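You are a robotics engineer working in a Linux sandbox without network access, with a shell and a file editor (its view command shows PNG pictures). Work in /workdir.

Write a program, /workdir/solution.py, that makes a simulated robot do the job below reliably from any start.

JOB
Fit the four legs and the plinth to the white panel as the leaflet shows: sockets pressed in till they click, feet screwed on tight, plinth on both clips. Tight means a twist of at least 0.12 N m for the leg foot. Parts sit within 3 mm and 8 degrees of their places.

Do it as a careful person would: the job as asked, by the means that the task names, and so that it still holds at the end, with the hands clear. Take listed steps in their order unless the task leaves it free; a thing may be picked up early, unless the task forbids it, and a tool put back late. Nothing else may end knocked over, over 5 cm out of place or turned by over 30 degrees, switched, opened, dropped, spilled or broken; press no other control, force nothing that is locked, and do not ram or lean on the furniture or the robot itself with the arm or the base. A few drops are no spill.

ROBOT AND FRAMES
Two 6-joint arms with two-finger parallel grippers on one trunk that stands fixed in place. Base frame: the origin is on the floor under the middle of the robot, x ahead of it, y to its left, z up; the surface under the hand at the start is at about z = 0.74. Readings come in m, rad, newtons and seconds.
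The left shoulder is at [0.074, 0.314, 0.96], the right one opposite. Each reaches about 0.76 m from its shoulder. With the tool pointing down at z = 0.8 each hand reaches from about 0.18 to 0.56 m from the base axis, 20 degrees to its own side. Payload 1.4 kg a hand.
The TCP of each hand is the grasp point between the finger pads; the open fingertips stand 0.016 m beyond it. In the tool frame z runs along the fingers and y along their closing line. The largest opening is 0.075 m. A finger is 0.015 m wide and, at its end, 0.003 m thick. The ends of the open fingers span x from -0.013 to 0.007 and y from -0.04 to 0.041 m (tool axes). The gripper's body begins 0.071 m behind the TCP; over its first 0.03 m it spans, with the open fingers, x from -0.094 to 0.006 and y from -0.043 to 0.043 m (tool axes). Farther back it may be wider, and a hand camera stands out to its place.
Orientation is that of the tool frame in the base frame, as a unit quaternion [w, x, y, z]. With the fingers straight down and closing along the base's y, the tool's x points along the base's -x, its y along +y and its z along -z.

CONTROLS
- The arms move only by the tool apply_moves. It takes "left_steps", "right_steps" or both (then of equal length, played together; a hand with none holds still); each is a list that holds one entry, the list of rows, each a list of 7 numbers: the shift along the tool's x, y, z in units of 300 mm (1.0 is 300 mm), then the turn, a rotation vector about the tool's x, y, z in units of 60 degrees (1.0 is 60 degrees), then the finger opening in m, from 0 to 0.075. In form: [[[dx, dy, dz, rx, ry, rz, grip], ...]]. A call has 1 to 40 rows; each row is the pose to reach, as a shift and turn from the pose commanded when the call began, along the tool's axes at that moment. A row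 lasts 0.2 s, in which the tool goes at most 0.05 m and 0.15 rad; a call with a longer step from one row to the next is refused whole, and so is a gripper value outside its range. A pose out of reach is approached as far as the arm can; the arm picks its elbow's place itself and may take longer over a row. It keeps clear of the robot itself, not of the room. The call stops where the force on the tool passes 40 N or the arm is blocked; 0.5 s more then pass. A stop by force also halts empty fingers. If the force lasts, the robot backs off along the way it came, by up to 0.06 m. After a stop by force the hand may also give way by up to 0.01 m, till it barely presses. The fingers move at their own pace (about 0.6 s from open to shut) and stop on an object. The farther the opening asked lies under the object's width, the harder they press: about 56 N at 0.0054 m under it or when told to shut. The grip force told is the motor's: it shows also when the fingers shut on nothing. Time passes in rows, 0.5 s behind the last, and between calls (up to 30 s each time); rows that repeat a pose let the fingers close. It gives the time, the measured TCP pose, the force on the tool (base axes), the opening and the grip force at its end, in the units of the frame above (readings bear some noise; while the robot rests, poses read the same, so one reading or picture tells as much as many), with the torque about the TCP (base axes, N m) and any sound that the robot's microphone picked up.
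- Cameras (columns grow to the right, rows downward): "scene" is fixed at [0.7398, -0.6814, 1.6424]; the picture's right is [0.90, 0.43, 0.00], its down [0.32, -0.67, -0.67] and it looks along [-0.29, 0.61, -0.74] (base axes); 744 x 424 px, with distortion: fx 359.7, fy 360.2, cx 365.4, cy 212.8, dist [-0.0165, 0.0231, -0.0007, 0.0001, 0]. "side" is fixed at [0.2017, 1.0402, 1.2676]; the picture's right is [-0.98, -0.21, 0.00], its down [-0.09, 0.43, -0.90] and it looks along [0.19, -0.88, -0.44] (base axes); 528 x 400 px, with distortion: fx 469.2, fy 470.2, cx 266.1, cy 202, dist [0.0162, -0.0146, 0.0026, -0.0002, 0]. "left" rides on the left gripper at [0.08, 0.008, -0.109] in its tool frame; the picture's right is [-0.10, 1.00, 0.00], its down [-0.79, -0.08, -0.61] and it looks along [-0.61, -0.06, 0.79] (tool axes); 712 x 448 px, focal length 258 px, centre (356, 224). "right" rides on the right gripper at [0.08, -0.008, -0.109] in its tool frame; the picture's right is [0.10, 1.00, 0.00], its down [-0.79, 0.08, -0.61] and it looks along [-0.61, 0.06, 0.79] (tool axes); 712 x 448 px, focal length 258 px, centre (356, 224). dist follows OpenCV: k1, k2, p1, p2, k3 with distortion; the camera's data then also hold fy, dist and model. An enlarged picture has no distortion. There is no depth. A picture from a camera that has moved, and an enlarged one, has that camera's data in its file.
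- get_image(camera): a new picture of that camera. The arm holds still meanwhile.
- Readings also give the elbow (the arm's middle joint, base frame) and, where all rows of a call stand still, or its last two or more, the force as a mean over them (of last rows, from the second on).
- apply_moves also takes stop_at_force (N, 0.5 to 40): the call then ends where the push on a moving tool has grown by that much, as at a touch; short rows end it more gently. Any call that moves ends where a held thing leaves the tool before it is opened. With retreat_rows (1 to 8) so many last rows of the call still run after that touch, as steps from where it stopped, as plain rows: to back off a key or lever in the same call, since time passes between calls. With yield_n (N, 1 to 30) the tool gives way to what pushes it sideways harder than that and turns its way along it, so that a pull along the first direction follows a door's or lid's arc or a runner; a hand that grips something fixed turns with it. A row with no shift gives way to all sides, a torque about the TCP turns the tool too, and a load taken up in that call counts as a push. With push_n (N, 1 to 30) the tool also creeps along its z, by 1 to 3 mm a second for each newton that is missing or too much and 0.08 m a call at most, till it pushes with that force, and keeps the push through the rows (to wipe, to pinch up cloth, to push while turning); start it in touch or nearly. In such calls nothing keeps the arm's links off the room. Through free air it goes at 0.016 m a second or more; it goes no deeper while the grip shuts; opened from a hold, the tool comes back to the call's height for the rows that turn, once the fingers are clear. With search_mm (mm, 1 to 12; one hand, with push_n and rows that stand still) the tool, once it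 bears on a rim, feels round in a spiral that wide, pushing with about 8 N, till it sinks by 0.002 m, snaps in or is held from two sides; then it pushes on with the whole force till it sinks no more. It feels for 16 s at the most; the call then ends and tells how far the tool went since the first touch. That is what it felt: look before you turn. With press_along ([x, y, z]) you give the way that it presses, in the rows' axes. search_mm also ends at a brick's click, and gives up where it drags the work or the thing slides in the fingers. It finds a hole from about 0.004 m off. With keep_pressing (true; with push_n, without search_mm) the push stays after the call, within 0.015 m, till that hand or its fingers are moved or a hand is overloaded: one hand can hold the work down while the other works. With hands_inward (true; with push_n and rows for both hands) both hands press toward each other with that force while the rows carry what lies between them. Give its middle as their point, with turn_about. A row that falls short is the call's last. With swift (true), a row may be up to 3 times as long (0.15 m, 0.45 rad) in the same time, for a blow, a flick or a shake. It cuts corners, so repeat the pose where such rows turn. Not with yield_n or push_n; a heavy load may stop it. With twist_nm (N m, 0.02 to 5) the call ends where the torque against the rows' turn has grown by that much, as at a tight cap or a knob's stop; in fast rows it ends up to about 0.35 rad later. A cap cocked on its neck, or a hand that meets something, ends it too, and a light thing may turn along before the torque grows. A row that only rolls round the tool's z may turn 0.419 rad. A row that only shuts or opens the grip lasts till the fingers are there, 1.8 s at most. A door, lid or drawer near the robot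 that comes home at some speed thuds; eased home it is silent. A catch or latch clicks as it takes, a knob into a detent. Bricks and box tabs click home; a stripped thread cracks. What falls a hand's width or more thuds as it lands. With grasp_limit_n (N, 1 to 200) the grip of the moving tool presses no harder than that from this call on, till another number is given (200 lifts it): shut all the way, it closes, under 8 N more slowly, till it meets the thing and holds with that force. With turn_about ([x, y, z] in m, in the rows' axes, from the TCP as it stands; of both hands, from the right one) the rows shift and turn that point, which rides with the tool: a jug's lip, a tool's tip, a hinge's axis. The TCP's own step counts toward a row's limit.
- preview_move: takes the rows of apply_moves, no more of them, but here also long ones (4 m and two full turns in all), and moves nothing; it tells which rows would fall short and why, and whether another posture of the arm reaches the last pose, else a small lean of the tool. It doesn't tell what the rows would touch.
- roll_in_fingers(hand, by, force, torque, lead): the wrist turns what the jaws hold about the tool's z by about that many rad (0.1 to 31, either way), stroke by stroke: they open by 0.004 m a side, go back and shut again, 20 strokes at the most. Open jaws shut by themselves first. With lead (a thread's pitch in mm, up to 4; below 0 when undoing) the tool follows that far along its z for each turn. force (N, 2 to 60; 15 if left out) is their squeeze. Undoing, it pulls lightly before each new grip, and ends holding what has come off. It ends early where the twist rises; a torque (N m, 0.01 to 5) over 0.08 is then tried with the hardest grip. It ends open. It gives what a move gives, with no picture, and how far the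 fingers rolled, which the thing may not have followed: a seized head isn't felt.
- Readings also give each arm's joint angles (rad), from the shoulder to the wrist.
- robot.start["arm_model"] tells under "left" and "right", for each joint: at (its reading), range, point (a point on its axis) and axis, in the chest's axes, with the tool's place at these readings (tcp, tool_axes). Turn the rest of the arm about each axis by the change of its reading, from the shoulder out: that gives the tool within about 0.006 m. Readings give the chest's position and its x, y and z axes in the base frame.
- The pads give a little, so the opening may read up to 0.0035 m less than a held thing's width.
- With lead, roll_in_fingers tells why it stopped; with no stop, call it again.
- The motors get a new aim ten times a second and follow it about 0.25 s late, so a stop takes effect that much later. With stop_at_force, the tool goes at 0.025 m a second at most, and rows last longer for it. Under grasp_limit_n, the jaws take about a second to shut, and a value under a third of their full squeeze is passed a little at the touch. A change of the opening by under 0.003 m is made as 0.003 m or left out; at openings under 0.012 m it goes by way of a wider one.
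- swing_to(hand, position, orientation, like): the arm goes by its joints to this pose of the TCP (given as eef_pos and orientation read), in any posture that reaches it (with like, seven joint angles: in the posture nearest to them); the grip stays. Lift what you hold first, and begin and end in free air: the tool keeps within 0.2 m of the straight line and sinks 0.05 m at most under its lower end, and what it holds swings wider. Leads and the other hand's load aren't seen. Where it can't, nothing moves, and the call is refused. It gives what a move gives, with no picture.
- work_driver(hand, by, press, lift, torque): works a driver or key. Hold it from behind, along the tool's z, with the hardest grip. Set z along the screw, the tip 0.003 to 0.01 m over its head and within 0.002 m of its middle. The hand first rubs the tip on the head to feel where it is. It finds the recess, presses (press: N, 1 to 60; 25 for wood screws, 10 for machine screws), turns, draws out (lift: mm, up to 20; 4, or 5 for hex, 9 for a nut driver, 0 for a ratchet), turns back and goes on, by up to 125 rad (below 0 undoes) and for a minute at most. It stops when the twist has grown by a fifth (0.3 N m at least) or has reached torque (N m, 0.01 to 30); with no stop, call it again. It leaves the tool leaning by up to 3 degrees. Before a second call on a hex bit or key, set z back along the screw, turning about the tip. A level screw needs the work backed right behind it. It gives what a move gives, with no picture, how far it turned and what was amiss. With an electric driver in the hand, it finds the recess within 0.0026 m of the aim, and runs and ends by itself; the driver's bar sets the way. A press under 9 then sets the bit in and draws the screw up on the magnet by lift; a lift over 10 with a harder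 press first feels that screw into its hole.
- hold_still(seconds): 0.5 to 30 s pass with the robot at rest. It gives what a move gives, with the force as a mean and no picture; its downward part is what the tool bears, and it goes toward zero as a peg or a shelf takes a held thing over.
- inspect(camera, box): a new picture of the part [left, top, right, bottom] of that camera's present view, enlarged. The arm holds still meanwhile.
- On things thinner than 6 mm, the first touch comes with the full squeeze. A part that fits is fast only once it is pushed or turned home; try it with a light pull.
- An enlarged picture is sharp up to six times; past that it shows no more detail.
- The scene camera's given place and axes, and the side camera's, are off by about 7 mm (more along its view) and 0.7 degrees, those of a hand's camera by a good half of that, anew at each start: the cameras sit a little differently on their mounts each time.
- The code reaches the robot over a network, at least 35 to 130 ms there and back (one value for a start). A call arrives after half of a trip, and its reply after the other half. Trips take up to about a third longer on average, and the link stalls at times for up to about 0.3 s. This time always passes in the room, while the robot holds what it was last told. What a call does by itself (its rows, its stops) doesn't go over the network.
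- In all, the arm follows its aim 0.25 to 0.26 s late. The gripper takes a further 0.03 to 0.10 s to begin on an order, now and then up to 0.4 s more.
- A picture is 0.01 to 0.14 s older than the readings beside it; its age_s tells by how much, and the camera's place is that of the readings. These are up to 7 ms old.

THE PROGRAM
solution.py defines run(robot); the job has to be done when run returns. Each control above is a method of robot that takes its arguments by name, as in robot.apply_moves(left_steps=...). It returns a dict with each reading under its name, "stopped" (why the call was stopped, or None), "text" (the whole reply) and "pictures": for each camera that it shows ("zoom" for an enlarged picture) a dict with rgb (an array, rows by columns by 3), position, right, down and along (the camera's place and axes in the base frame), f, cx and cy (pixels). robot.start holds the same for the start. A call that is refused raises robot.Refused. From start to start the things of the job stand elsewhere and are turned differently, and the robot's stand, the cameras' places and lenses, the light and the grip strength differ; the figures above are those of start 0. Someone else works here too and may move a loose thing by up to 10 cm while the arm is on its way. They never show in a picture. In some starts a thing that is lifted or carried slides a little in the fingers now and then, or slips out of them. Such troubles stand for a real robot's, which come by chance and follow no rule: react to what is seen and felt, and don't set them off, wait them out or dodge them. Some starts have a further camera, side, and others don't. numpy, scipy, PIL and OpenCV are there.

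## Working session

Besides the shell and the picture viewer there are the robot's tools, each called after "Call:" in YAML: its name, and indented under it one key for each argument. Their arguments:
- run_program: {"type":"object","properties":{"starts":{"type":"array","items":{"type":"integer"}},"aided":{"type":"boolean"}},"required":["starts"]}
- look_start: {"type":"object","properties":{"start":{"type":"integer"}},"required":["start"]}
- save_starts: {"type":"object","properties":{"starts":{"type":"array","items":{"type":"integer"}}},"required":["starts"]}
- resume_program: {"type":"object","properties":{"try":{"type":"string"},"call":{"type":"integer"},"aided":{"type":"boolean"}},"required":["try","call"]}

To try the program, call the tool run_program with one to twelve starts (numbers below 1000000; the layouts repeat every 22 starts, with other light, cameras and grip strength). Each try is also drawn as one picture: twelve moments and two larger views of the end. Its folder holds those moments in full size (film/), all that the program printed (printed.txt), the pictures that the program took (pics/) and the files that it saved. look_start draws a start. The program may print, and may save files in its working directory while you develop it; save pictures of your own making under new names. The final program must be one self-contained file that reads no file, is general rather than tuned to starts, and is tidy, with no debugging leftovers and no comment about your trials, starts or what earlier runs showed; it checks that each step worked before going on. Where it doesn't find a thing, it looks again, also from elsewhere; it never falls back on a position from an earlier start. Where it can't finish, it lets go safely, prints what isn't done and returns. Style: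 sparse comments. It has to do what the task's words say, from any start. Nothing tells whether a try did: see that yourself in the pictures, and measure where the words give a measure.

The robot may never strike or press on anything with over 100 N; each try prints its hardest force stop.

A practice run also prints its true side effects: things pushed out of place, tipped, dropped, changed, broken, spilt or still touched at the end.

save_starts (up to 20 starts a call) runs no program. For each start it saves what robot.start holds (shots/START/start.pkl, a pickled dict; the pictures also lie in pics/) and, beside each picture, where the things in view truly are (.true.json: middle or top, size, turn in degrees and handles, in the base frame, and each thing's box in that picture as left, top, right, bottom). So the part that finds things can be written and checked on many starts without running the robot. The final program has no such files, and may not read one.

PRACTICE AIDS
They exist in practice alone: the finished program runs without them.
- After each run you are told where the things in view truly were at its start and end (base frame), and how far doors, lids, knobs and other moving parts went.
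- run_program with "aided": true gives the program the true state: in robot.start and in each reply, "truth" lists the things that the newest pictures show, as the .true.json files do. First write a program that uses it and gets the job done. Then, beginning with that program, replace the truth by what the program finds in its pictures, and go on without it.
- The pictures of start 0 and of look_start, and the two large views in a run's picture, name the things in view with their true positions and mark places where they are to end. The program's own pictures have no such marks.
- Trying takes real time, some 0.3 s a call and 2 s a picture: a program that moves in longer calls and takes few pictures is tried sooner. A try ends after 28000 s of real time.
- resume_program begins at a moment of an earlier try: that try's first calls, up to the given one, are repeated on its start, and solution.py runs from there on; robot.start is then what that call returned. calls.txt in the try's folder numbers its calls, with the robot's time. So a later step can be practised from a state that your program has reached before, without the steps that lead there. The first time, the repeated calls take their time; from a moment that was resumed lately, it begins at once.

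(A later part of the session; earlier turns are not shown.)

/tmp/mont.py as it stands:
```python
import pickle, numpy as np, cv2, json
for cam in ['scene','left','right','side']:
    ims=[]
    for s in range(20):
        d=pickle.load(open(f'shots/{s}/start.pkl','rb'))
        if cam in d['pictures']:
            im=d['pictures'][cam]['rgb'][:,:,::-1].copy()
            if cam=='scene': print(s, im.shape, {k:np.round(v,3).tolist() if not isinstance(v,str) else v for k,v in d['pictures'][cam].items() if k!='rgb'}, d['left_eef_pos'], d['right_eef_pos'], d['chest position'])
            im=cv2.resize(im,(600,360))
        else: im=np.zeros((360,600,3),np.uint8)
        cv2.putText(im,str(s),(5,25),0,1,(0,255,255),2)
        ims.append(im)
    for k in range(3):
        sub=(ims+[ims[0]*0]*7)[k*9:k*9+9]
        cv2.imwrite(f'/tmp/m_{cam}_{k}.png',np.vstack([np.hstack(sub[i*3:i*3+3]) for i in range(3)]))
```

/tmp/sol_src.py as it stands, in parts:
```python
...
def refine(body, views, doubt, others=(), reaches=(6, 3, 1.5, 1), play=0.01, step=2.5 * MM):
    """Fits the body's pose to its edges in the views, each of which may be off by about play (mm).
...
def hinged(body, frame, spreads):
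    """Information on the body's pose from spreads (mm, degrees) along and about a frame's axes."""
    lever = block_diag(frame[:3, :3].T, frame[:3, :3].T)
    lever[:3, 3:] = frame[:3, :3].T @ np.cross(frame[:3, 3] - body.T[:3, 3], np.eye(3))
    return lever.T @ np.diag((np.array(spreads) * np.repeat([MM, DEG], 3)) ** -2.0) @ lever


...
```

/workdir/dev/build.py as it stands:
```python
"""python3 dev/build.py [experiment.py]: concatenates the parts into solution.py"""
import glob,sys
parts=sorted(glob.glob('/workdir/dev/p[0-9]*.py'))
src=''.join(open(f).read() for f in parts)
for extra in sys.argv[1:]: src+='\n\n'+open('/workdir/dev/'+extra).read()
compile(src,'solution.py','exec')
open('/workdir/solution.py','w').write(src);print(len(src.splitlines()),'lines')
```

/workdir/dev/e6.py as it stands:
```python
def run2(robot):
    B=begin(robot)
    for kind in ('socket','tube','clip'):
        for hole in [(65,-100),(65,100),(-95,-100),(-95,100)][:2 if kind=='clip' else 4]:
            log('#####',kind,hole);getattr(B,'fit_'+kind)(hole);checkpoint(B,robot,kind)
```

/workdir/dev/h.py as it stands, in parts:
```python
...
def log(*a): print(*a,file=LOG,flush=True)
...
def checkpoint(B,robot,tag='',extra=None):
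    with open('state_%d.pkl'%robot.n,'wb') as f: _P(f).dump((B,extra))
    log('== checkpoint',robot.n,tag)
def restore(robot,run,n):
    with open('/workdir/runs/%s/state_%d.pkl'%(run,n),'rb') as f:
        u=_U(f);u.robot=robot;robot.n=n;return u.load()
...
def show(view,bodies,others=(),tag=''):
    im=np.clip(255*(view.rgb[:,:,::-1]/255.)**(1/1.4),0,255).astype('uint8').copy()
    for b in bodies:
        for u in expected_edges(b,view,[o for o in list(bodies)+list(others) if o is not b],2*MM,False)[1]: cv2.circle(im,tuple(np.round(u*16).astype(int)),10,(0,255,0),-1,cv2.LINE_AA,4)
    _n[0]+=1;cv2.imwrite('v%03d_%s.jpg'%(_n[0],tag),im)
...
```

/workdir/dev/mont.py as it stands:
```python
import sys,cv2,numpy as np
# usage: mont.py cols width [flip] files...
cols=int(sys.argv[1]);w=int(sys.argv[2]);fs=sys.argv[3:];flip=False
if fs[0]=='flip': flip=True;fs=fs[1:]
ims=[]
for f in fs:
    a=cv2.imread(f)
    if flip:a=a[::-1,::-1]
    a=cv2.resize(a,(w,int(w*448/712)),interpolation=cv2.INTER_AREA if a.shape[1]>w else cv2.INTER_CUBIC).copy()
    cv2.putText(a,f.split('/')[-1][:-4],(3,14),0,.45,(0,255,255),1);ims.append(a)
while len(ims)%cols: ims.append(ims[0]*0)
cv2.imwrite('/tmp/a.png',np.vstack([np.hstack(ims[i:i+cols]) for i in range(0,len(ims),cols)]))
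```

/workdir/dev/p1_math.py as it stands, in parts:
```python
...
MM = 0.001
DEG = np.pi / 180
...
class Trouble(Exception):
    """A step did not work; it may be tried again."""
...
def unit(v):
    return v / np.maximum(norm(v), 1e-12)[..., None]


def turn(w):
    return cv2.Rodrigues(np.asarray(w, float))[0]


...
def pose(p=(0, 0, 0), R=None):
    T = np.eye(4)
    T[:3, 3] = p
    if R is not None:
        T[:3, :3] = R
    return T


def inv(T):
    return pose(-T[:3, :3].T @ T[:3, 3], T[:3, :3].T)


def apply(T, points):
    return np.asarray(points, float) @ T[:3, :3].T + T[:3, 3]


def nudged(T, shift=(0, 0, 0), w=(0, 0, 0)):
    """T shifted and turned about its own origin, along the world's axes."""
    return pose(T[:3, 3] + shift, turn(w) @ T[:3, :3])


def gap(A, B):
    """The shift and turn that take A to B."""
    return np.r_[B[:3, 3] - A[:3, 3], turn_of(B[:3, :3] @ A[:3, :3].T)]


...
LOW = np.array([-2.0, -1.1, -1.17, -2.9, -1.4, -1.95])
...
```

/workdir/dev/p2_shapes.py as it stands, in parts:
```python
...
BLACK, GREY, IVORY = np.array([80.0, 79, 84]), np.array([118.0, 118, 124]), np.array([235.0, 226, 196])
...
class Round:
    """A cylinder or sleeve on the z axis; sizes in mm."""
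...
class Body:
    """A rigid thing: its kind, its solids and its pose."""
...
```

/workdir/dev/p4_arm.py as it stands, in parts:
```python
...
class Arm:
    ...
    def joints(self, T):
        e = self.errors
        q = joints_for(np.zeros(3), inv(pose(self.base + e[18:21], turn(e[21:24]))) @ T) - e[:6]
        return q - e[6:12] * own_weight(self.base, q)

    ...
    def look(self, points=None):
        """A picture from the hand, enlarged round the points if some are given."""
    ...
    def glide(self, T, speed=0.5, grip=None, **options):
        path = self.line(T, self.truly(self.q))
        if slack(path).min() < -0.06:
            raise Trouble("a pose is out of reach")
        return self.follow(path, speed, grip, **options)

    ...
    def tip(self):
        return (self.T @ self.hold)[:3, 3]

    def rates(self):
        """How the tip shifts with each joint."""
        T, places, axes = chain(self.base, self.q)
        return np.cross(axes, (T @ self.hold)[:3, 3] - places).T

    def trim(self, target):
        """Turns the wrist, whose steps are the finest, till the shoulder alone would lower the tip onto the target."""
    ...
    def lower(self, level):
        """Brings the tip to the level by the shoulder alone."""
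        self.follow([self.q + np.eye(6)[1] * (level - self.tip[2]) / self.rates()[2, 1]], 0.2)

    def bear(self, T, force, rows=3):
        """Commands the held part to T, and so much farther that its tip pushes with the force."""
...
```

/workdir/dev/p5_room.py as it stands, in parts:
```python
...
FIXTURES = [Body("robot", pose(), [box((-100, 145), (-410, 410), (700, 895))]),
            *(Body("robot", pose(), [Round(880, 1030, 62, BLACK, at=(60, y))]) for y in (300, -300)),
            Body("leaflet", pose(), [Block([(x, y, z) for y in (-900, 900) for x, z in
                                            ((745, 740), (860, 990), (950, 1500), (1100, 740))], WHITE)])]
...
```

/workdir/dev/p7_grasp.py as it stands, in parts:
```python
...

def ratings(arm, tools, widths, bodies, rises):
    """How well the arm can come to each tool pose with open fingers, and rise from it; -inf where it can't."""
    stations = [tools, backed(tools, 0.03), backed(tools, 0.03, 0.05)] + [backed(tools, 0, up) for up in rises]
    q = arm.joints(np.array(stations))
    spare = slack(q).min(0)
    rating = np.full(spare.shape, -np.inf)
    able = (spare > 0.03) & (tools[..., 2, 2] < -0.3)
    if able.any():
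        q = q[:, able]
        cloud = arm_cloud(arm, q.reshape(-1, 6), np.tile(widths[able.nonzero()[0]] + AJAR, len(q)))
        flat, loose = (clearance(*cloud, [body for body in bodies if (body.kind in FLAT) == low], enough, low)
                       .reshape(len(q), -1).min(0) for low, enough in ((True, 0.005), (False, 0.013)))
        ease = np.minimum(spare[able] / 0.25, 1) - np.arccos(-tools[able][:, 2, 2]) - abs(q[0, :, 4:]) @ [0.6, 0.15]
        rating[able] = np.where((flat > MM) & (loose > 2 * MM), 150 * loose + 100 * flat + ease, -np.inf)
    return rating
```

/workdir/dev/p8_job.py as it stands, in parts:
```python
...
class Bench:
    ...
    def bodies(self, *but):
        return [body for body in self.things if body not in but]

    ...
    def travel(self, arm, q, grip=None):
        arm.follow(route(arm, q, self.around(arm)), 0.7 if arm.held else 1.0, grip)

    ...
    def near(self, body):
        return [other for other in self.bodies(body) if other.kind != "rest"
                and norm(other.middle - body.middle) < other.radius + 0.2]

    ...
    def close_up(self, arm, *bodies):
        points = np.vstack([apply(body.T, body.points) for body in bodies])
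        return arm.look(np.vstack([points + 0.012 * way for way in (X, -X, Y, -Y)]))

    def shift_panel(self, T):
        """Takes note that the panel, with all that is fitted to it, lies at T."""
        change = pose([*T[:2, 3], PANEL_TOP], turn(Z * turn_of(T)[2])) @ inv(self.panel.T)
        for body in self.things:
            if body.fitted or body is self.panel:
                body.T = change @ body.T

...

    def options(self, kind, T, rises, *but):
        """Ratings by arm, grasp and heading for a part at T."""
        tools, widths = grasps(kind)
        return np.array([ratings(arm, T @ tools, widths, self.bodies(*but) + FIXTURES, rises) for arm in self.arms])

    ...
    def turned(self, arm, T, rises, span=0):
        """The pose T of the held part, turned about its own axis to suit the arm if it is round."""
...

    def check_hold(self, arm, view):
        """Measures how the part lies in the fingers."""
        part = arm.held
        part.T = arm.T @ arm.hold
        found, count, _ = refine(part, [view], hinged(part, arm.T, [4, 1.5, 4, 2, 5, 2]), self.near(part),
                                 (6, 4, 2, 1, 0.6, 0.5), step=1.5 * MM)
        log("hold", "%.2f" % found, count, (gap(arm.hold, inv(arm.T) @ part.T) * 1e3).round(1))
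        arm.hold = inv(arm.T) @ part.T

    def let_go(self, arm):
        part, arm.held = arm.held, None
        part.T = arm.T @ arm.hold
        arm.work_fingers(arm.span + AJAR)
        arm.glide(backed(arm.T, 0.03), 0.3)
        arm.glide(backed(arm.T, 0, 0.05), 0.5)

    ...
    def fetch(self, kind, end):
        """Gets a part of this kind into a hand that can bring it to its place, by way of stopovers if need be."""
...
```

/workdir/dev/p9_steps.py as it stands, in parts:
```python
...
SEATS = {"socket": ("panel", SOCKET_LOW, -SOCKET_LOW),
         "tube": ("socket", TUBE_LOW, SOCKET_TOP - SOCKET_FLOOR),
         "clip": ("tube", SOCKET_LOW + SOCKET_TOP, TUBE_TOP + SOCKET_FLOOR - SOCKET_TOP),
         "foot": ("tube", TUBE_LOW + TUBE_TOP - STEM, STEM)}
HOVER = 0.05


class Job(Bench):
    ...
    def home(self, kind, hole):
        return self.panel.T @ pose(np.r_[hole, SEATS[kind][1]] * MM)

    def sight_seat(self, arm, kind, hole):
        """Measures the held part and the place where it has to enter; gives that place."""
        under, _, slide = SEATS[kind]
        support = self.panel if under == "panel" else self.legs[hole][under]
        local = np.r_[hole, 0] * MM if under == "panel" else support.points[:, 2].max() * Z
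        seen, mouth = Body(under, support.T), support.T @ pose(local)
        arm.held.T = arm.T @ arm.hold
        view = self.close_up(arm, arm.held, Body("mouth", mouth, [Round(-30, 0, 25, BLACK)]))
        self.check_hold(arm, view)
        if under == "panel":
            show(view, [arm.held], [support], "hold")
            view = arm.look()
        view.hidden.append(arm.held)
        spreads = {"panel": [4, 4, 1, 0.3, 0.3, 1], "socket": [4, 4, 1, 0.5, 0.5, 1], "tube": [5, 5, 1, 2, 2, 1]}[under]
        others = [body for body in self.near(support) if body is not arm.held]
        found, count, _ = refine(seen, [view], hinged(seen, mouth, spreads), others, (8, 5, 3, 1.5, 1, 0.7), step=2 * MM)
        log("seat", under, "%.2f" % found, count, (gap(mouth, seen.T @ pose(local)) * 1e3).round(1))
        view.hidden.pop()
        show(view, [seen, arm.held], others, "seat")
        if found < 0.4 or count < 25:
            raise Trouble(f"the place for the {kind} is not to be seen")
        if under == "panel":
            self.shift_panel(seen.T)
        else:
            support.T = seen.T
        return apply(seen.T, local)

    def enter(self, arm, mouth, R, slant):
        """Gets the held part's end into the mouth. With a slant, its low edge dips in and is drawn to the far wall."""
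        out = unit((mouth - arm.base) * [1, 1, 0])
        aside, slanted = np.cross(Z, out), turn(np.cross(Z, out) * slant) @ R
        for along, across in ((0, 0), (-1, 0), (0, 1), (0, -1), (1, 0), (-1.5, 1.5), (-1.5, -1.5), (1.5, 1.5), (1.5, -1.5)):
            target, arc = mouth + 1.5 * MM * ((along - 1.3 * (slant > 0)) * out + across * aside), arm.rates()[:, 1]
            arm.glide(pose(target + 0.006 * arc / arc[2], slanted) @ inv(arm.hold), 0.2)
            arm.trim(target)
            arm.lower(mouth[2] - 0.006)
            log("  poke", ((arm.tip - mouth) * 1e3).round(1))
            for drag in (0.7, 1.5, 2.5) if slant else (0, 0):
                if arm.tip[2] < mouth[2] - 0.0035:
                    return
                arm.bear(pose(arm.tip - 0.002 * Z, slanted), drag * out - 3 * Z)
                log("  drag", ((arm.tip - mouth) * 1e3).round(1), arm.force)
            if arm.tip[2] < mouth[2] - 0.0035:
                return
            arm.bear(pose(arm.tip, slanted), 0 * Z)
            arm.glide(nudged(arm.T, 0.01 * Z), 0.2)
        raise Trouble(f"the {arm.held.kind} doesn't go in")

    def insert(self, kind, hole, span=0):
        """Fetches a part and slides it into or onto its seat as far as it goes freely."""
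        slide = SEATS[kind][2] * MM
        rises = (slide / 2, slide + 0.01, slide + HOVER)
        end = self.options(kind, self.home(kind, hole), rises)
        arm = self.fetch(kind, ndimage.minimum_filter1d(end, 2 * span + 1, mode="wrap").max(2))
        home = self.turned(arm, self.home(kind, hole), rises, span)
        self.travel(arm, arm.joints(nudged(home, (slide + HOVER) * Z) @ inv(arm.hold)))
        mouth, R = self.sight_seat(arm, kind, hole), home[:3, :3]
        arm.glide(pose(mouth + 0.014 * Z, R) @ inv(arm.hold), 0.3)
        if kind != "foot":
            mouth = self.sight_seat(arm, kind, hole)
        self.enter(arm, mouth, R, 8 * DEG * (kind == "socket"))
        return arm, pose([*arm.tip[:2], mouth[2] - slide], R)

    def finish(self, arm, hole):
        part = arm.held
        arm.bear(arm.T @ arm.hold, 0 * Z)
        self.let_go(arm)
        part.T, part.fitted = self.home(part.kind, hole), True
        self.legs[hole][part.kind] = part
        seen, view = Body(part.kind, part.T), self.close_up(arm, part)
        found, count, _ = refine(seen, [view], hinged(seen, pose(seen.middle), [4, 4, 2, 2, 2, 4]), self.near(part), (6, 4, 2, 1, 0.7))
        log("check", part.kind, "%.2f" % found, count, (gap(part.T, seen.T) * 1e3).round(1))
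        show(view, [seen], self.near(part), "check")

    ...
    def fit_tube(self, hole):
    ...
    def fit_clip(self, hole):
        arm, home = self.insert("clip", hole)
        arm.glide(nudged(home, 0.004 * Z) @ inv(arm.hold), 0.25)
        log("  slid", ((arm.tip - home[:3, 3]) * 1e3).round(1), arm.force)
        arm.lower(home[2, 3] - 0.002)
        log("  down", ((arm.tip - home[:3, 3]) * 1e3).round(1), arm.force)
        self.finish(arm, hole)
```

```bash
cd /workdir/dev; python3 - <<'E'
import re
s=open('p9_steps.py').read()
s=s.replace('''        out = unit((mouth - arm.base) * [1, 1, 0])
''','''        out = unit((arm.base - mouth) * [1, 1, 0])
''')
open('p9_steps.py','w').write(s)
s=open('p7_grasp.py').read()
s=s.replace("def ratings(arm, tools, widths, bodies, rises):","def ratings(arm, tools, widths, bodies, rises, reserve=0.0):")
s=s.replace("able = (spare > 0.03) & (tools[..., 2, 2] < -0.3)","able = (spare > 0.03) & (tools[..., 2, 2] < -0.3) & (q[..., 2].min(0) > LOW[2] + reserve)")
open('p7_grasp.py','w').write(s)
s=open('p8_job.py').read()
s=s.replace("def options(self, kind, T, rises, *but):","def options(self, kind, T, rises, *but, reserve=0.0):")
s=s.replace("self.bodies(*but) + FIXTURES, rises) for arm in self.arms])","self.bodies(*but) + FIXTURES, rises, reserve) for arm in self.arms])")
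open('p8_job.py','w').write(s)
s=open('p9_steps.py').read()
s=s.replace("end = self.options(kind, self.home(kind, hole), rises)","end = self.options(kind, self.home(kind, hole), rises, reserve=0.3)")
open('p9_steps.py','w').write(s)
E
cd ..; python3 dev/build.py h.py e6.py
```

```text
1601 lines
```

Call:
run_program:
  starts: [3,6]

```text
start 3: the program ran to its end; ended at 586 s after 443 calls; force stops 0; side effects: lg tube1 is still touched; picture: runs/025_start3/film.png
truly, at the start (base frame, m): leg tube middle [0.367, 0.498, 0.803], turned 76.0 degrees; leg tube middle [0.538, 0.553, 0.803], turned -91.0 degrees; leg tube middle [0.558, 0.332, 0.803], turned 159.0 degrees; leg tube middle [0.435, 0.505, 0.803], turned -42.0 degrees; plinth clip middle [0.622, 0.422, 0.748], turned 1.0 degrees; plinth clip middle [0.537, 0.405, 0.748], turned -128.0 degrees; plinth board middle [0.495, -0.309, 0.82], turned 175.0 degrees; leg socket middle [0.293, 0.571, 0.76], turned 16.0 degrees; leg socket middle [0.299, 0.324, 0.761], turned 38.0 degrees; leg socket middle [0.444, 0.414, 0.767], turned -90.0 degrees; leg socket middle [0.3, 0.408, 0.761], turned 172.0 degrees; leg foot middle [0.338, -0.126, 0.762], turned -115.0 degrees; leg foot middle [0.547, -0.414, 0.762], turned -106.0 degrees; leg foot middle [0.337, -0.213, 0.762], turned -71.0 degrees; leg foot middle [0.636, -0.115, 0.762], turned -154.0 degrees; end unit floor middle [0.46, 0.1, 0.749], turned -90.0 degrees
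truly, at the end (base frame, m): leg tube middle [0.525, 0.199, 0.825], turned 37.0 degrees; leg tube middle [0.364, 0.202, 0.858], turned -141.0 degrees; leg tube middle [0.364, 0.0, 0.825], turned 119.0 degrees; leg tube middle [0.525, 0.0, 0.825], turned -103.0 degrees; plinth clip middle [0.622, 0.422, 0.748], turned 1.0 degrees; plinth clip middle [0.537, 0.405, 0.748], turned -128.0 degrees; plinth board middle [0.495, -0.309, 0.82], turned 175.0 degrees; leg socket middle [0.525, -0.001, 0.767], turned -65.0 degrees; leg socket middle [0.365, 0.0, 0.768], turned -63.0 degrees; leg socket middle [0.525, 0.199, 0.767], turned -119.0 degrees; leg socket middle [0.365, 0.2, 0.767], turned 151.0 degrees; leg foot middle [0.338, -0.126, 0.762], turned -115.0 degrees; leg foot middle [0.547, -0.414, 0.762], turned -106.0 degrees; leg foot middle [0.337, -0.213, 0.762], turned -71.0 degrees; leg foot middle [0.636, -0.115, 0.762], turned -154.0 degrees; end unit floor middle [0.46, 0.099, 0.749], turned -90.0 degrees
olution.py", line 1582, in run
    try: run2(Logged(robot))
         ~~~~^^^^^^^^^^^^^^^
  File "solution.py", line 1601, in run2
    log('#####',kind,hole);getattr(B,'fit_'+kind)(hole);checkpoint(B,robot,kind)
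                           ~~~~~~~~~~~~~~~~~~~~~~^^^^^^
  File "solution.py", line 1524, in fit_tube
    arm, home = self.insert("tube", hole)
                ~~~~~~~~~~~^^^^^^^^^^^^^^
  File "solution.py", line 1497, in insert
    self.enter(arm, mouth, R, 8 * DEG * (kind == "socket"))
    ~~~~~~~~~~^^^^^^^^^^^^^^^^^^^^^^^^^^^^^^^^^^^^^^^^^^^^^
  File "solution.py", line 1483, in enter
    raise Trouble(f"the {arm.held.kind} doesn't go in")
<run_path>.Trouble: the tube doesn't go in

1  8. ]
  drag [ 3.3  1.4 -1.1] [0.5 0.5 9.5]
trim [-0.6498 -1.628 ] 5.867650311428219
trim [0.5019 1.4806] 5.045283336506556
trim [ 0.1608 -0.1845] 4.955975152784675
  poke [-3.1 -1.4 -0.7]
  drag [-3.3 -1.1 -0.7] [ 3.1 -1.7  5.5]
  drag [-3.7 -1.1 -1.2] [-4.1  0.9  5.9]
trim [1.5871 0.3708] 3.5115454704245375
trim [0.5298 0.1347] 3.9249406932430064
trim [-0.0037 -0.1603] 3.930425730810261
  poke [-0.8  2.9 -0.5]
  drag [-1.4  2.8 -1.1] [ 3.8 -1.2  3.7]
  drag [-2.1  2.3 -1.5] [-3.6  0.9  6.2]

start 6: the program ran to its end; ended at 275 s after 213 calls; force stops 0; side effects: none; picture: runs/025_start6/film.png
truly, at the start (base frame, m): leg tube middle [0.314, 0.447, 0.803], turned 21.0 degrees; leg tube middle [0.583, 0.369, 0.803], turned -14.0 degrees; leg tube middle [0.452, 0.396, 0.803], turned 18.0 degrees; leg tube middle [0.542, 0.279, 0.803], turned 168.0 degrees; plinth clip middle [0.465, 0.507, 0.748], turned 4.0 degrees; plinth clip middle [0.538, 0.159, 0.748], turned -48.0 degrees; plinth board middle [0.486, -0.499, 0.82], turned 165.0 degrees; leg socket middle [0.223, 0.279, 0.76], turned 113.0 degrees; leg socket middle [0.344, 0.181, 0.767], turned -89.0 degrees; leg socket middle [0.431, 0.271, 0.767], turned -89.0 degrees; leg socket middle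 [0.432, 0.183, 0.767], turned -89.0 degrees; leg foot middle [0.263, -0.291, 0.762], turned 179.0 degrees; leg foot middle [0.365, -0.352, 0.768], turned -88.0 degrees; leg foot middle [0.558, -0.358, 0.762], turned -116.0 degrees; leg foot middle [0.647, -0.216, 0.762], turned -32.0 degrees; end unit floor middle [0.41, -0.05, 0.749], turned -90.0 degrees
truly, at the end (base frame, m): leg tube middle [0.314, 0.447, 0.803], turned 21.0 degrees; leg tube middle [0.583, 0.369, 0.803], turned -14.0 degrees; leg tube middle [0.452, 0.396, 0.803], turned 18.0 degrees; leg tube middle [0.542, 0.279, 0.803], turned 168.0 degrees; plinth clip middle [0.465, 0.507, 0.748], turned 4.0 degrees; plinth clip middle [0.538, 0.159, 0.748], turned -48.0 degrees; plinth board middle [0.486, -0.499, 0.82], turned 165.0 degrees; leg socket middle [0.276, 0.354, 0.767], turned 123.0 degrees; leg socket middle [0.475, -0.15, 0.768], turned -119.0 degrees; leg socket middle [0.315, -0.15, 0.768], turned -149.0 degrees; leg socket middle [0.475, 0.05, 0.768], turned -108.0 degrees; leg foot middle [0.263, -0.291, 0.762], turned 179.0 degrees; leg foot middle [0.365, -0.352, 0.768], turned -88.0 degrees; leg foot middle [0.558, -0.358, 0.762], turned -116.0 degrees; leg foot middle [0.647, -0.216, 0.762], turned -32.0 degrees; socket block middle [0.386, 0.227, 0.749], turned -89.0 degrees
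 File "solution.py", line 1490, in insert
    arm = self.fetch(kind, ndimage.minimum_filter1d(end, 2 * span + 1, mode="wrap").max(2))
  File "solution.py", line 1406, in fetch
    self.take(arm, part, tool, width)
    ~~~~~~~~~^^^^^^^^^^^^^^^^^^^^^^^^
  File "solution.py", line 1365, in take
    arm.glide(backed(part.T @ tool, 0.03), 0.5)
    ~~~~~~~~~^^^^^^^^^^^^^^^^^^^^^^^^^^^^^^^^^^
  File "solution.py", line 699, in glide
    return self.follow(path, speed, grip, **options)
           ~~~~~~~~~~~^^^^^^^^^^^^^^^^^^^^^^^^^^^^^^
  File "solution.py", line 678, in follow
    raise Trouble(f"the {self.side} arm was stopped: {stopped}")
<run_path>.Trouble: the left arm was stopped: fell short

.8 -3. ] [ 2.7 -4.8 19.4]
  #204 t263 apply_moves  heard: snap
  press 22 [-3.8  3.7 -7.5] [-1.3  2.9 23.1]
check socket 0.74 167 [ 3.3  1.6 -0.7 -0.3  0.8  0. ]
== checkpoint 210 socket
##### socket (-95, 100)
plan socket value 3.83 left [0.2112 0.2766 0.7597] lean 1 tilt 0 None
relook socket 0.70 149 [-2.1  1.2  0.6 18.   0.  -0.5]
  #213 t275 apply_moves  left hand out of reach, approached as far as the arm can: row 4 (row 4: the arm would meet the robot's body; short by 0.005 m and 0.0 rad)
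```

```bash
cd /workdir; grep -v '^trim' runs/025_start3/log.txt | cut -c1-150 | head -230
```

```text
  #1 t1 swing_to {'hand': 'right'} 
  #3 t5 swing_to {'hand': 'left'} 
[('tube', 0.86), ('tube', 0.78), ('tube', 0.85), ('socket', 0.82), ('tube', 0.77), ('socket', 0.81), ('socket', 0.82), ('socket', 0.77), ('foot', 0.78
== checkpoint 74 surveyed
##### socket (65, -100)
plan socket value 3.61 left [0.293  0.5741 0.7596] lean 0 tilt 25 None
relook socket 0.81 182 [-1.4 -0.2  2.1  8.9  1.2 -0.2]
grasp miss [ 3.  -0.6  0.4 -6.5 -2.7 -6.9] width 0.0418 0.043000000000000003
hold 0.72 197 [ 3.1  0.6 -1.2 -2.9  2.1  0.2]
seat panel 1.00 200 [ 0.8  0.2  0.2 -0.5 -0.6 -0.4]
hold 0.70 187 [ 0.   0.  -0.  -0.4  0.2  0.2]
seat panel 1.00 167 [ 1.1  1.5  0.1 -1.4 -0.8  4.2]
  poke [ 2.2 -1.6 -0.3]
  drag [ 0.4 -2.9 -1.5] [-1.6  2.3  6.6]
  drag [ 0.9 -1.6 -1.2] [ 1.2 -1.   7. ]
  drag [-0.8 -0.9 -2. ] [ 3.3 -1.8  5.3]
  poke [ 5.1 -3.4  0. ]
  drag [ 3.3 -4.5 -0.2] [ 6.  -3.7  7.7]
  drag [ 3.5 -3.8 -0.3] [ 4.4 -2.6  6.5]
  drag [ 3.1 -3.3 -1.1] [-3.2  1.1  6.2]
  poke [ 1.8 -4.1 -0.2]
  drag [ 1.3 -3.6 -1. ] [-4.1  3.1  6.3]
  drag [ 1.8 -2.4 -1.2] [ 3.1 -1.6  7.1]
  drag [ 1.3 -2.1 -1.6] [-1.3  1.3  6. ]
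  poke [ 2.6 -0.2 -0.2]
  drag [ 2.   0.3 -0.9] [ 4.7 -2.9  7.2]
  drag [ 1.7  0.3 -1.2] [ 2.1 -2.   6.9]
  drag [ 1.   0.2 -1.4] [ 5.1 -3.2  6.2]
  poke [ 1.9 -0.5  0.2]
  drag [ 2.6  1.6 -0.3] [ 2.5 -2.4  4.8]
  drag [ 2.   2.4 -0.6] [-5.5  2.3  6.5]
  drag [ 1.6  2.4 -0.6] [ 3.1 -2.5  7.5]
  poke [ 3.2 -4.9 -0.1]
  drag [ 3.6 -3.  -1.1] [-0.4 -0.1  7.3]
  drag [ 3.8 -2.1 -1.3] [ 3.  -2.8  6.5]
  drag [ 3.1 -2.5 -1.5] [ 3.9 -2.9  7.6]
  poke [ 5.3 -0.7  0.1]
  drag [ 3.6 -2.2 -0.3] [ 5.5 -3.   5.5]
  drag [ 3.6 -1.9 -0.4] [ 5.9 -3.9  5. ]
  drag [ 3.4 -1.1 -0.9] [ 1.7 -0.3  6.8]
  poke [-1.5 -1.2 -1.6]
  drag [-1.1  1.2 -4.7] [-1.   1.3  6.2]
  press 4 [0.2 0.2 4.3] [-7.1  5.5  3.3]
  press 9 [-0.7  0.8  1.4] [ 3.1 -3.  11.4]
  press 14 [-1.3  1.2 -0.4] [ 2.1 -2.1 16.1]
  press 18 [-2.8  1.7 -2.5] [ 1.2 -1.  19.5]
  #170 t230 apply_moves  heard: snap
  press 22 [-5.1  3.1 -8.8] [ 1.5 -1.5 23.6]
check socket 0.76 171 [ 0.4  0.7 -0.2 -2.5  2.   0. ]
== checkpoint 176 socket
##### socket (65, 100)
plan socket value 3.92 left [0.4448 0.4154 0.7665] lean 1 tilt 10 None
relook socket 0.72 156 [ -0.6   0.2   1.2   4.  -12.9  -0.1]
grasp miss [-0.7 -0.8 -1.  -1.5  4.9 -1.5] width 0.0414 0.043000000000000003
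hold 0.77 197 [-1.1  0.6 -1.7 -0.6  0.2 -0.7]
seat panel 0.99 239 [-1.3 -1.   0.2  0.2  0.5 -3.1]
hold 0.75 193 [ 0.1  0.  -0.1 -0.5 -0.1  0.1]
seat panel 0.99 175 [0.2 0.4 0.1 0.3 1.1 0.5]
  poke [ 0.9 -0.4 -0.7]
  drag [ 0.1  0.5 -1.5] [-3.   0.3  6.8]
  drag [-2.7  2.1 -3.8] [-2.4  1.4  4.7]
  press 4 [ 0.9 -0.2  5.5] [-11.4   1.8   5.2]
  press 9 [0.8 0.1 2.6] [ 3.6 -1.3 12.4]
  press 14 [0.3 0.1 0.3] [-2.6 -0.3 14.4]
  #201 t271 apply_moves  heard: snap
  press 18 [ 0.4  0.9 -3.2] [ 4.8 -1.2 19.8]
check socket 0.68 149 [  0.6   1.8   0.1  -9.4 -31.8  -0.4]
== checkpoint 207 socket
##### socket (-95, -100)
plan socket value 3.84 left [0.3    0.3255 0.7608] lean 14 tilt 0 None
relook socket 0.68 145 [-1.5  1.3  0.8  6.1 -2.5  2.2]
grasp miss [-2.9 -0.2 -2.1  0.4 12.1  4.3] width 0.0422 0.043000000000000003
hold 0.62 150 [ -3.2   0.3  -1.7   6.4 -10.2  -0.4]
seat panel 1.00 152 [ 0.1 -1.6  0.2  1.   0.4 -1.8]
hold 0.67 164 [ 0.1 -0.   0.   0.4  2.6  0. ]
seat panel 1.00 73 [-0.  -0.   0.1  0.  -0.   1.3]
  poke [ 2.3 -2.9  0.3]
  drag [ 1.9 -2.7  0. ] [ 1.7 -1.7  6. ]
  drag [-1.   1.3 -1.8] [-0.8  0.6  4.8]
  drag [-2.4  2.2 -3.6] [ 4.4 -5.6  5.2]
  press 4 [2.  0.4 5.6] [-6.8  6.7  3.6]
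  press 9 [ 2.  -0.7  3.3] [-3.1  2.9  9.1]
  press 14 [ 1.6 -0.7  1.5] [ 1.1 -1.7 14.4]
  press 18 [ 1.2 -1.2 -0.1] [ 1.1 -3.9 16.4]
  #233 t313 apply_moves  heard: snap
  press 22 [ 0.3 -0.1 -4. ] [ 3.9 -1.9 23.2]
check socket 0.69 146 [  1.4   1.7  -0.1 -15.2 -11.   -0.3]
== checkpoint 239 socket
##### socket (-95, 100)
plan socket value 3.90 left [0.3014 0.4099 0.7604] lean 14 tilt 10 None
relook socket 0.67 133 [-1.7  0.6  1.8 12.5 -0.2  5. ]
grasp miss [-0.2 -0.5 -0.1 -3.6 -0.2 -2.5] width 0.0414 0.043000000000000003
hold 0.75 187 [-0.3  0.5 -0.  -0.2 -0.9 -0.3]
seat panel 1.00 93 [-2.5  1.5 -0.1  0.4  2.  -1.8]
hold 0.73 183 [-0.  -0.  -0.   0.5 -0.1  0.1]
seat panel 1.00 91 [ 0.1 -0.4  0.1 -0.7  2.2  0.3]
  poke [ 0.5  0.1 -2.6]
  drag [ 0.9  0.6 -3.6] [ 5.7 -1.5  0.7]
  press 4 [-0.5  0.3  5.8] [-7.9  2.8  3.3]
  press 9 [ 0.6 -0.1  3.4] [-3.7  1.  10.5]
  press 14 [ 0.5 -0.2  1.5] [-1.6  0.6 15.8]
  #261 t347 apply_moves  heard: snap
  press 18 [ 1.4  0.5 -2.9] [ 1.7 -1.3 18.5]
check socket 0.68 139 [ 0.3  1.6 -0.2  1.3  9.2  0.1]
== checkpoint 267 socket
##### tube (65, -100)
plan tube value 3.49 left [0.4369 0.5078 0.8026] lean 0 tilt 30 None
relook tube 0.77 127 [-0.9  0.   1.  -0.2 -7.  -0.1]
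grasp miss [ 0.4 -0.5  0.5 -1.5  1.2  3. ] width 0.0329 0.034
hold 0.86 177 [-0.7  0.7 -0.9 -2.2 -7.9  1. ]
seat socket 0.78 125 [ 3.4  0.8 -0.7  0.9  4.1  0. ]
hold 0.72 160 [ 0.1 -0.1 -0.3  1.3 -0.7 -0.8]
seat socket 0.80 160 [ 1.4  1.2 -0.4 -1.1 -0.3  0. ]
  poke [ 0.7 -0.5 -3.1]
  drag [ -0.6   0.4 -17.4] [ 6.9 -5.1  1. ]
  press [1.1 0.3 2.4] [10.6 -7.4  1.1]
  press [-0.4 -0.1  0. ] [ 1.4 -0.8  6.4]
  press [-1.6 -0.2 -1.7] [ 1.8 -0.6 12.9]
  press [-2.9  2.3 -3.4] [ 1.7 -1.6 19.3]
check tube 0.78 125 [ 3.2  3.  -2.1  8.  12.8  1.2]
== checkpoint 293 tube
##### tube (65, 100)
plan tube value 3.70 left [0.3683 0.5003 0.8029] lean 0 tilt 20 None
relook tube 0.81 159 [-1.1  0.7  1.4  3.8 -5.5 -0.3]
grasp miss [ 0.  -1.1  0.9 -1.3  1.  -3.1] width 0.0329 0.034
hold 0.80 186 [ -1.1   1.7   0.9 -13.1  -2.5   4.3]
seat socket 0.77 186 [ 2.   1.3 -0.9 -2.9 -5.  -0. ]
hold 0.76 177 [ 1.  -0.  -0.3  0.6  8.7 -0.3]
seat socket 0.78 165 [-0.4 -0.9 -0.  -2.1 -8.   0. ]
  poke [-1.4 -1.  -6.5]
  press [ 0.8 -0.7  1.1] [ 7.1 -1.3  0.3]
  press [ 0.3  0.4 -0.3] [-1.4  0.2  5.5]
  press [-0.7  0.1 -1.8] [ 1.1  0.7 13.2]
  press [-1.1  0.8 -3.8] [ 3.3  0.7 18.2]
check tube 0.70 116 [ 1.8 -1.8 -0.7  0.6 -5.9  0.1]
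== checkpoint 317 tube
##### tube (-95, -100)
plan tube value 3.76 left [0.5616 0.3341 0.802 ] lean 1 tilt 15 None
relook tube 0.83 160 [-2.1 -0.4  2.1 -5.4 -1.8  0.3]
grasp miss [-1.  -0.9  1.2 -1.5  0.5 -2.2] width 0.0329 0.034
hold 0.77 177 [-1.3 -0.4  0.2 10.2 -3.2 -3.3]
seat socket 0.72 164 [ 2.2 -0.5 -1.  -7.2 -4.1 -0. ]
hold 0.70 158 [ 1.9 -0.   0.8 -0.7 25.7  0.5]
seat socket 0.76 154 [ 0.4  0.1  0.  -3.1 -3.1  0. ]
  poke [-2.9  2.8 -1.2]
  drag [-2.4  3.8 -0.9] [ 3.9 -3.5  4.2]
  drag [-3.4  3.7 -1.3] [0.2 0.2 5.2]
  poke [-1.   1.5 -6.4]
  press [1.2 0.1 0. ] [ 5.7 -4.7  0.2]
  press [-0.2  0.1 -1.6] [-3.5  1.5  6.6]
  press [ 0.4  1.7 -2.4] [ 0.6 -1.1 13.3]
  press [-0.4  2.  -3.5] [ 1.1 -2.5 19. ]
check tube 0.76 133 [ 0.9  4.6 -1.5 25.  21.   2.3]
== checkpoint 355 tube
##### tube (-95, 100)
plan tube value 3.59 left [0.5409 0.5562 0.8025] lean 1 tilt 25 None
relook tube 0.83 165 [-2.1 -1.5  2.4  1.1 -3.8  0.1]
grasp miss [ 1.  -1.6  1.9  2.2 -2.9 -3.4] width 0.0329 0.034
hold 0.74 176 [ 3.1  1.3  0.  -7.3  9.2  2.8]
seat socket 0.76 155 [ 1.7 -0.5 -1.   1.2  3.9  0. ]
hold 0.75 169 [ 6.4 -0.1 -1.4  1.2 96.6 -0.7]
seat socket 0.80 159 [ 0.4  0.6 -0.6 -0.5 -0.2  0. ]
  poke [-0.3 -0.6 -0.8]
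  drag [-0.7 -0.1 -1. ] [ 2.8 -0.6  3.4]
  drag [-0.9  0.1 -1.8] [-0.3  0.4  6.9]
  poke [ 0.8 -0.3 -0.6]
  drag [ 0.5 -1.1 -1. ] [ 3.  -0.8  4.3]
  drag [ 0.1 -0.9 -1.6] [-4.6  1.8  7.8]
  poke [-0.8 -1.5 -0.8]
  drag [-0.6 -0.4 -1.1] [ 3.6 -0.1  4.5]
  drag [-0.8  0.1 -1.5] [-1.9  0.7  7.8]
  poke [ 3.8  0.9 -0.3]
  drag [ 3.5  1.4 -0.5] [ 3.1 -2.   3.7]
  drag [ 3.4  1.7 -1.2] [-2.7  0.3  7.5]
  poke [-2.  -1.4 -0.7]
  drag [-2.2 -1.4 -0.8] [3.4 0.6 4.4]
  drag [-2.6 -0.8 -1.6] [ 0.  -0.3  7.6]
  poke [ 4.4 -4.3 -0.3]
  drag [ 4.2 -3.1 -0.6] [ 4.6 -1.2  4.6]
  drag [ 4.1 -2.5 -1. ] [ 2.2 -1.2  8.8]
  poke [ 4.   1.3 -0.5]
  drag [ 3.2  1.5 -0.9] [ 2.3 -1.1  8. ]
  drag [ 3.3  1.4 -1.1] [0.5 0.5 9.5]
  poke [-3.1 -1.4 -0.7]
  drag [-3.3 -1.1 -0.7] [ 3.1 -1.7  5.5]
  drag [-3.7 -1.1 -1.2] [-4.1  0.9  5.9]
  poke [-0.8  2.9 -0.5]
  drag [-1.4  2.8 -1.1] [ 3.8 -1.2  3.7]
  drag [-2.1  2.3 -1.5] [-3.6  0.9  6.2]
```

```bash
cd /workdir/runs/025_start3; ls v*.jpg | tail -12; python3 ../../dev/mont.py 2 712 $(ls v*.jpg | tail -4)
```

```text
v028_check.jpg
v029_relook.jpg
v030_seat.jpg
v031_seat.jpg
v032_check.jpg
v033_relook.jpg
v034_seat.jpg
v035_seat.jpg
v036_check.jpg
v037_relook.jpg
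v038_seat.jpg
v039_seat.jpg
```

View /tmp/a.png

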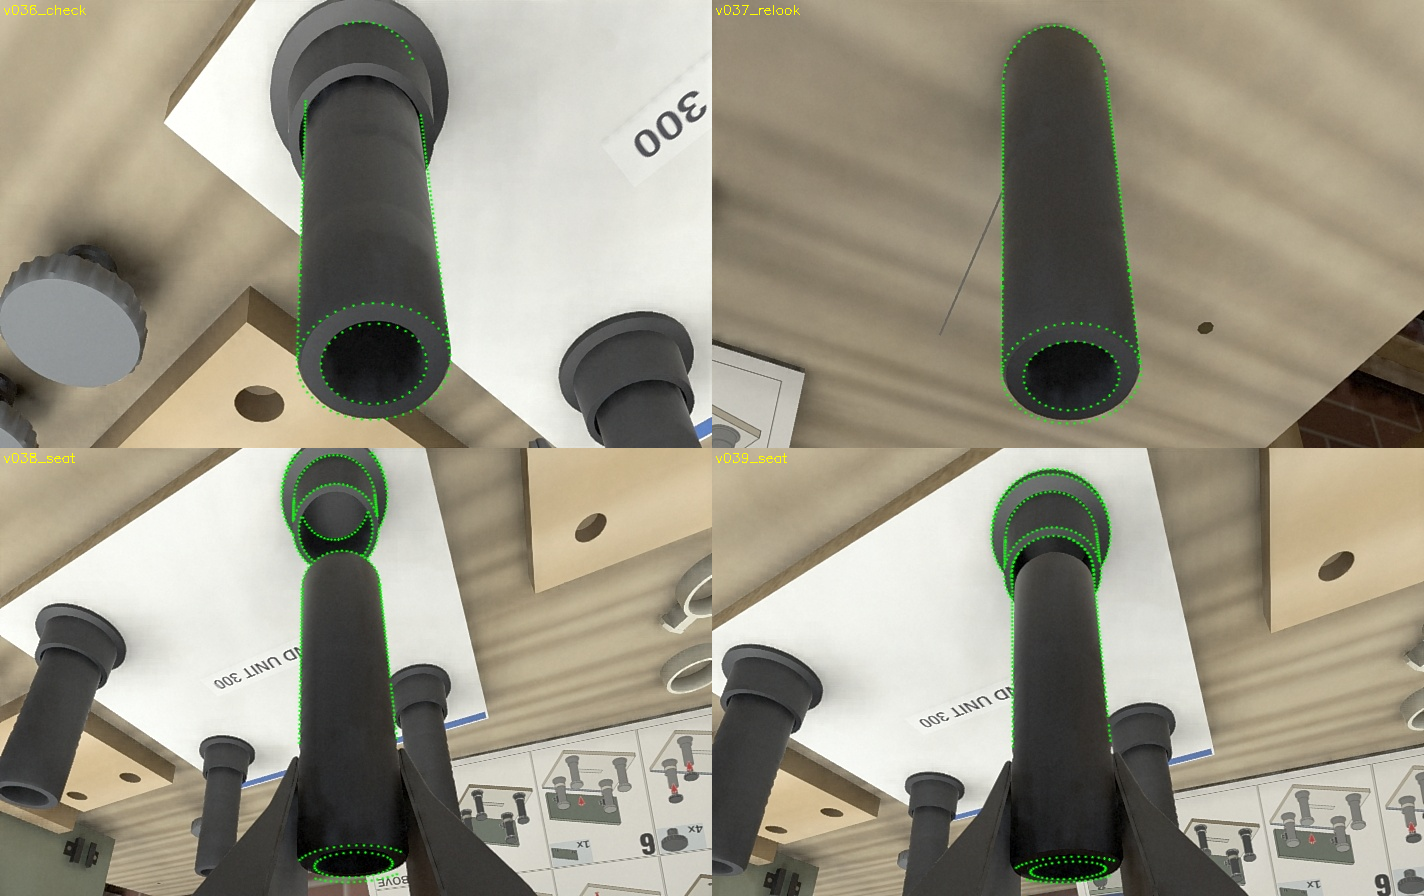

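```bash
cd /workdir/dev; python3 - <<'E'
s=open('p8_job.py').read()
a=s.index('    def check_hold'); b=s.index('    def let_go')
s=s[:a]+'''    def check_hold(self, arm, view):
        """Measures how the part lies in the fingers; a large slide is believed only if the picture plainly shows it."""
        part, fits = arm.held, []
        for spreads, reaches, odds in (([3, 1, 3, 0.7, 0.7, 2], (4, 2), 1.12), ([8, 2, 8, 2, 12, 3], (12, 8, 5, 3, 2), 1)):
            part.T = arm.T @ arm.hold
            found, count, _ = refine(part, [view], hinged(part, arm.T, spreads), self.near(part),
                                     reaches + (1, 0.6, 0.5), step=1.5 * MM)
            fits.append((odds * found * count, found, part.T))
            log("hold", "%.2f" % found, count, (gap(arm.hold, inv(arm.T) @ part.T) * 1e3).round(1))
        _, found, part.T = max(fits, key=lambda fit: fit[0])
        arm.hold = inv(arm.T) @ part.T

'''+s[b:]
open('p8_job.py','w').write(s)
s=open('p9_steps.py').read()
a=s.index('    def sight_seat'); b=s.index('    def finish')
s=s[:a]+'''    def sight_seat(self, arm, kind, hole, anew):
        """Measures the place where the held part has to enter, and the part anew if asked; gives that place."""
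        under, _, slide = SEATS[kind]
        support = self.panel if under == "panel" else self.legs[hole][under]
        local = np.r_[hole, 0] * MM if under == "panel" else support.points[:, 2].max() * Z
        seen, mouth = Body(under, support.T), support.T @ pose(local)
        arm.held.T = arm.T @ arm.hold
        if anew or under != "panel":
            view = self.close_up(arm, arm.held, Body("mouth", mouth, [Round(-30, 0, 25, BLACK)]))
        if anew:
            self.check_hold(arm, view)
        if under == "panel":
            view = arm.look()
        view.hidden.append(arm.held)
        spreads = {"panel": [4, 4, 1, 0.3, 0.3, 1], "socket": [4, 4, 1, 0.5, 0.5, 1], "tube": [5, 5, 1, 2, 2, 1]}[under]
        others = [body for body in self.near(support) if body is not arm.held]
        found, count, _ = refine(seen, [view], hinged(seen, mouth, spreads), others, (8, 5, 3, 1.5, 1, 0.7), step=2 * MM)
        log("seat", under, "%.2f" % found, count, (gap(mouth, seen.T @ pose(local)) * 1e3).round(1))
        view.hidden.pop()
        show(view, [seen, arm.held], others, "seat")
        if found < 0.4 or count < 25:
            raise Trouble(f"the place for the {kind} is not to be seen")
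        if under == "panel":
            self.shift_panel(seen.T)
        else:
            support.T = seen.T
        return apply(seen.T, local)

    def enter(self, arm, mouth, R, slant, aside):
        """Tries to get the held part's end into the mouth. With a slant, its low edge dips in and is drawn to the wall."""
        inward = unit((arm.base - mouth) * [1, 1, 0])
        across, arc = np.cross(Z, inward), arm.rates()[:, 1]
        target, slanted = mouth + (aside[0] - 2 * (slant > 0)) * MM * inward + aside[1] * MM * across, turn(across * slant) @ R
        arm.glide(pose(target + 0.007 * arc / arc[2], slanted) @ inv(arm.hold), 0.2)
        arm.trim(target)
        arm.lower(mouth[2] - 0.006)
        log("  poke", ((arm.tip - mouth) @ np.c_[inward, across, Z] * 1e3).round(1))
        for drag in (0.7, 1.4, 2.1, 2.8, 3.5, 4) if slant else (0, 0):
            if arm.tip[2] < mouth[2] - 0.0035 or (arm.tip - target) @ inward > 0.007:
                break
            arm.bear(pose(arm.tip - 0.002 * Z, slanted), drag * inward - 2.5 * Z)
            log("  drag", ((arm.tip - mouth) @ np.c_[inward, across, Z] * 1e3).round(1), arm.force)
        if arm.tip[2] < mouth[2] - 0.0035:
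            return True
        arm.bear(pose(arm.tip, slanted), 0 * Z)
        arm.glide(nudged(arm.T, 0.012 * Z), 0.2)
        return False

    def insert(self, kind, hole, span=0):
        """Fetches a part and gets its end into or onto its seat; gives the arm and the part's pose when home."""
        slide = SEATS[kind][2] * MM
        rises = (slide / 2, slide + 0.01, slide + HOVER)
        end = self.options(kind, self.home(kind, hole), rises, reserve=0.3)
        arm = self.fetch(kind, ndimage.minimum_filter1d(end, 2 * span + 1, mode="wrap").max(2))
        for tries in TRIES:
            home = self.turned(arm, self.home(kind, hole), rises, span)
            self.travel(arm, arm.joints(nudged(home, (slide + HOVER) * Z) @ inv(arm.hold)))
            mouth, R = self.sight_seat(arm, kind, hole, True), home[:3, :3]
            arm.glide(pose(mouth + 0.014 * Z, R) @ inv(arm.hold), 0.3)
            if kind != "foot":
                mouth = self.sight_seat(arm, kind, hole, False)
            for aside in tries:
                if self.enter(arm, mouth, R, SLANTS.get(kind, 0) * DEG, aside):
                    return arm, pose([*arm.tip[:2], mouth[2] - slide], R)
        raise Trouble(f"the {kind} doesn't go in")

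'''+s[b:]
s=s.replace("HOVER = 0.05\n","""HOVER = 0.06
SLANTS = {"socket": 8, "tube": 5}
TRIES = [[(0, 0), (0, 1.5), (0, -1.5)], [(0, 0), (2, 0), (-2, 0)], [(0, 3), (0, -3), (2, 2), (2, -2), (-2, 2), (-2, -2)]]
""")
open('p9_steps.py','w').write(s)
E
cat > e7.py <<'E'
def run2(robot):
    B,_=restore(robot,'025_start3',355)
    log('##### tube');B.fit_tube((-95,100));checkpoint(B,robot,'tube')
    for hole in [(65,-100),(65,100)]:
        log('##### clip',hole);B.fit_clip(hole);checkpoint(B,robot,'clip')
    log('##### foot')
    arm,home=B.insert('foot',(-95,-100),3)
    checkpoint(B,robot,'foot entered',home)
E
cd ..; python3 dev/build.py h.py e7.py
```

```text
1612 lines
```

Call:
resume_program:
  try: "025_start3"
  call: 355

```text
start 3: the program ran to its end; ended at 700 s after 174 calls; force stops 0; side effects: lg clip1 is still touched; picture: runs/026_start3/film.png
truly, at the start (base frame, m): leg tube middle [0.367, 0.498, 0.803], turned 76.0 degrees; leg tube middle [0.538, 0.553, 0.803], turned -91.0 degrees; leg tube middle [0.558, 0.332, 0.803], turned 159.0 degrees; leg tube middle [0.435, 0.505, 0.803], turned -42.0 degrees; plinth clip middle [0.622, 0.422, 0.748], turned 1.0 degrees; plinth clip middle [0.537, 0.405, 0.748], turned -128.0 degrees; plinth board middle [0.495, -0.309, 0.82], turned 175.0 degrees; leg socket middle [0.293, 0.571, 0.76], turned 16.0 degrees; leg socket middle [0.299, 0.324, 0.761], turned 38.0 degrees; leg socket middle [0.444, 0.414, 0.767], turned -90.0 degrees; leg socket middle [0.3, 0.408, 0.761], turned 172.0 degrees; leg foot middle [0.338, -0.126, 0.762], turned -115.0 degrees; leg foot middle [0.547, -0.414, 0.762], turned -106.0 degrees; leg foot middle [0.337, -0.213, 0.762], turned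 -71.0 degrees; leg foot middle [0.636, -0.115, 0.762], turned -154.0 degrees; end unit floor middle [0.46, 0.1, 0.749], turned -90.0 degrees
truly, at the end (base frame, m): leg tube middle [0.525, 0.2, 0.825], turned 37.0 degrees; leg tube middle [0.366, 0.199, 0.825], turned -142.0 degrees; leg tube middle [0.365, 0.0, 0.825], turned 119.0 degrees; leg tube middle [0.525, -0.001, 0.825], turned -90.0 degrees; plinth clip middle [0.622, 0.422, 0.748], turned 1.0 degrees; plinth clip middle [0.548, 0.008, 0.902], turned -91.0 degrees; plinth board middle [0.495, -0.309, 0.82], turned 175.0 degrees; leg socket middle [0.525, -0.001, 0.767], turned -65.0 degrees; leg socket middle [0.365, 0.0, 0.768], turned -63.0 degrees; leg socket middle [0.525, 0.199, 0.767], turned -119.0 degrees; leg socket middle [0.365, 0.2, 0.767], turned 151.0 degrees; leg foot middle [0.338, -0.126, 0.762], turned -115.0 degrees; leg foot middle [0.547, -0.414, 0.762], turned -106.0 degrees; leg foot middle [0.337, -0.213, 0.762], turned -71.0 degrees; leg foot middle [0.636, -0.115, 0.762], turned -154.0 degrees; end unit floor middle [0.46, 0.1, 0.749], turned -90.0 degrees
Traceback (most recent call last):
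  File "solution.py", line 1590, in run
    try: run2(Logged(robot))
         ~~~~^^^^^^^^^^^^^^^
  File "solution.py", line 1609, in run2
    log('##### clip',hole);B.fit_clip(hole);checkpoint(B,robot,'clip')
                           ~~~~~~~~~~^^^^^^
  File "solution.py", line 1542, in fit_clip
    arm, home = self.insert("clip", hole)
                ~~~~~~~~~~~^^^^^^^^^^^^^^
  File "solution.py", line 1506, in insert
    raise Trouble(f"the {kind} doesn't go in")
<run_path>.Trouble: the clip doesn't go in

5
trim [-1.2454  0.2678] 3.6097114730601065
trim [-0.862   0.4652] 3.121815781050863
trim [-0.9525  0.2655] 3.029641258497362
  poke [-4.9  2.6  2.8]
  drag [-6.2  3.5  2.2] [-6.9 -4.6  4.2]
  drag [-6.6  2.5  3.1] [1.4 1.  5. ]
trim [-1.2251  0.8753] 4.271259359352797
trim [ 2.3944 -0.469 ] 3.8539747308350414
trim [1.6927 0.3039] 3.9482575781343288
trim [ 0.0819 -0.4808] 5.0179668406802325
  poke [-6.6 -2.2  3.1]
  drag [-7.2 -2.5  2.7] [-6.  -4.1  2.7]
  drag [-8.7 -0.8  2. ] [-6.8 -3.8  3.9]
```

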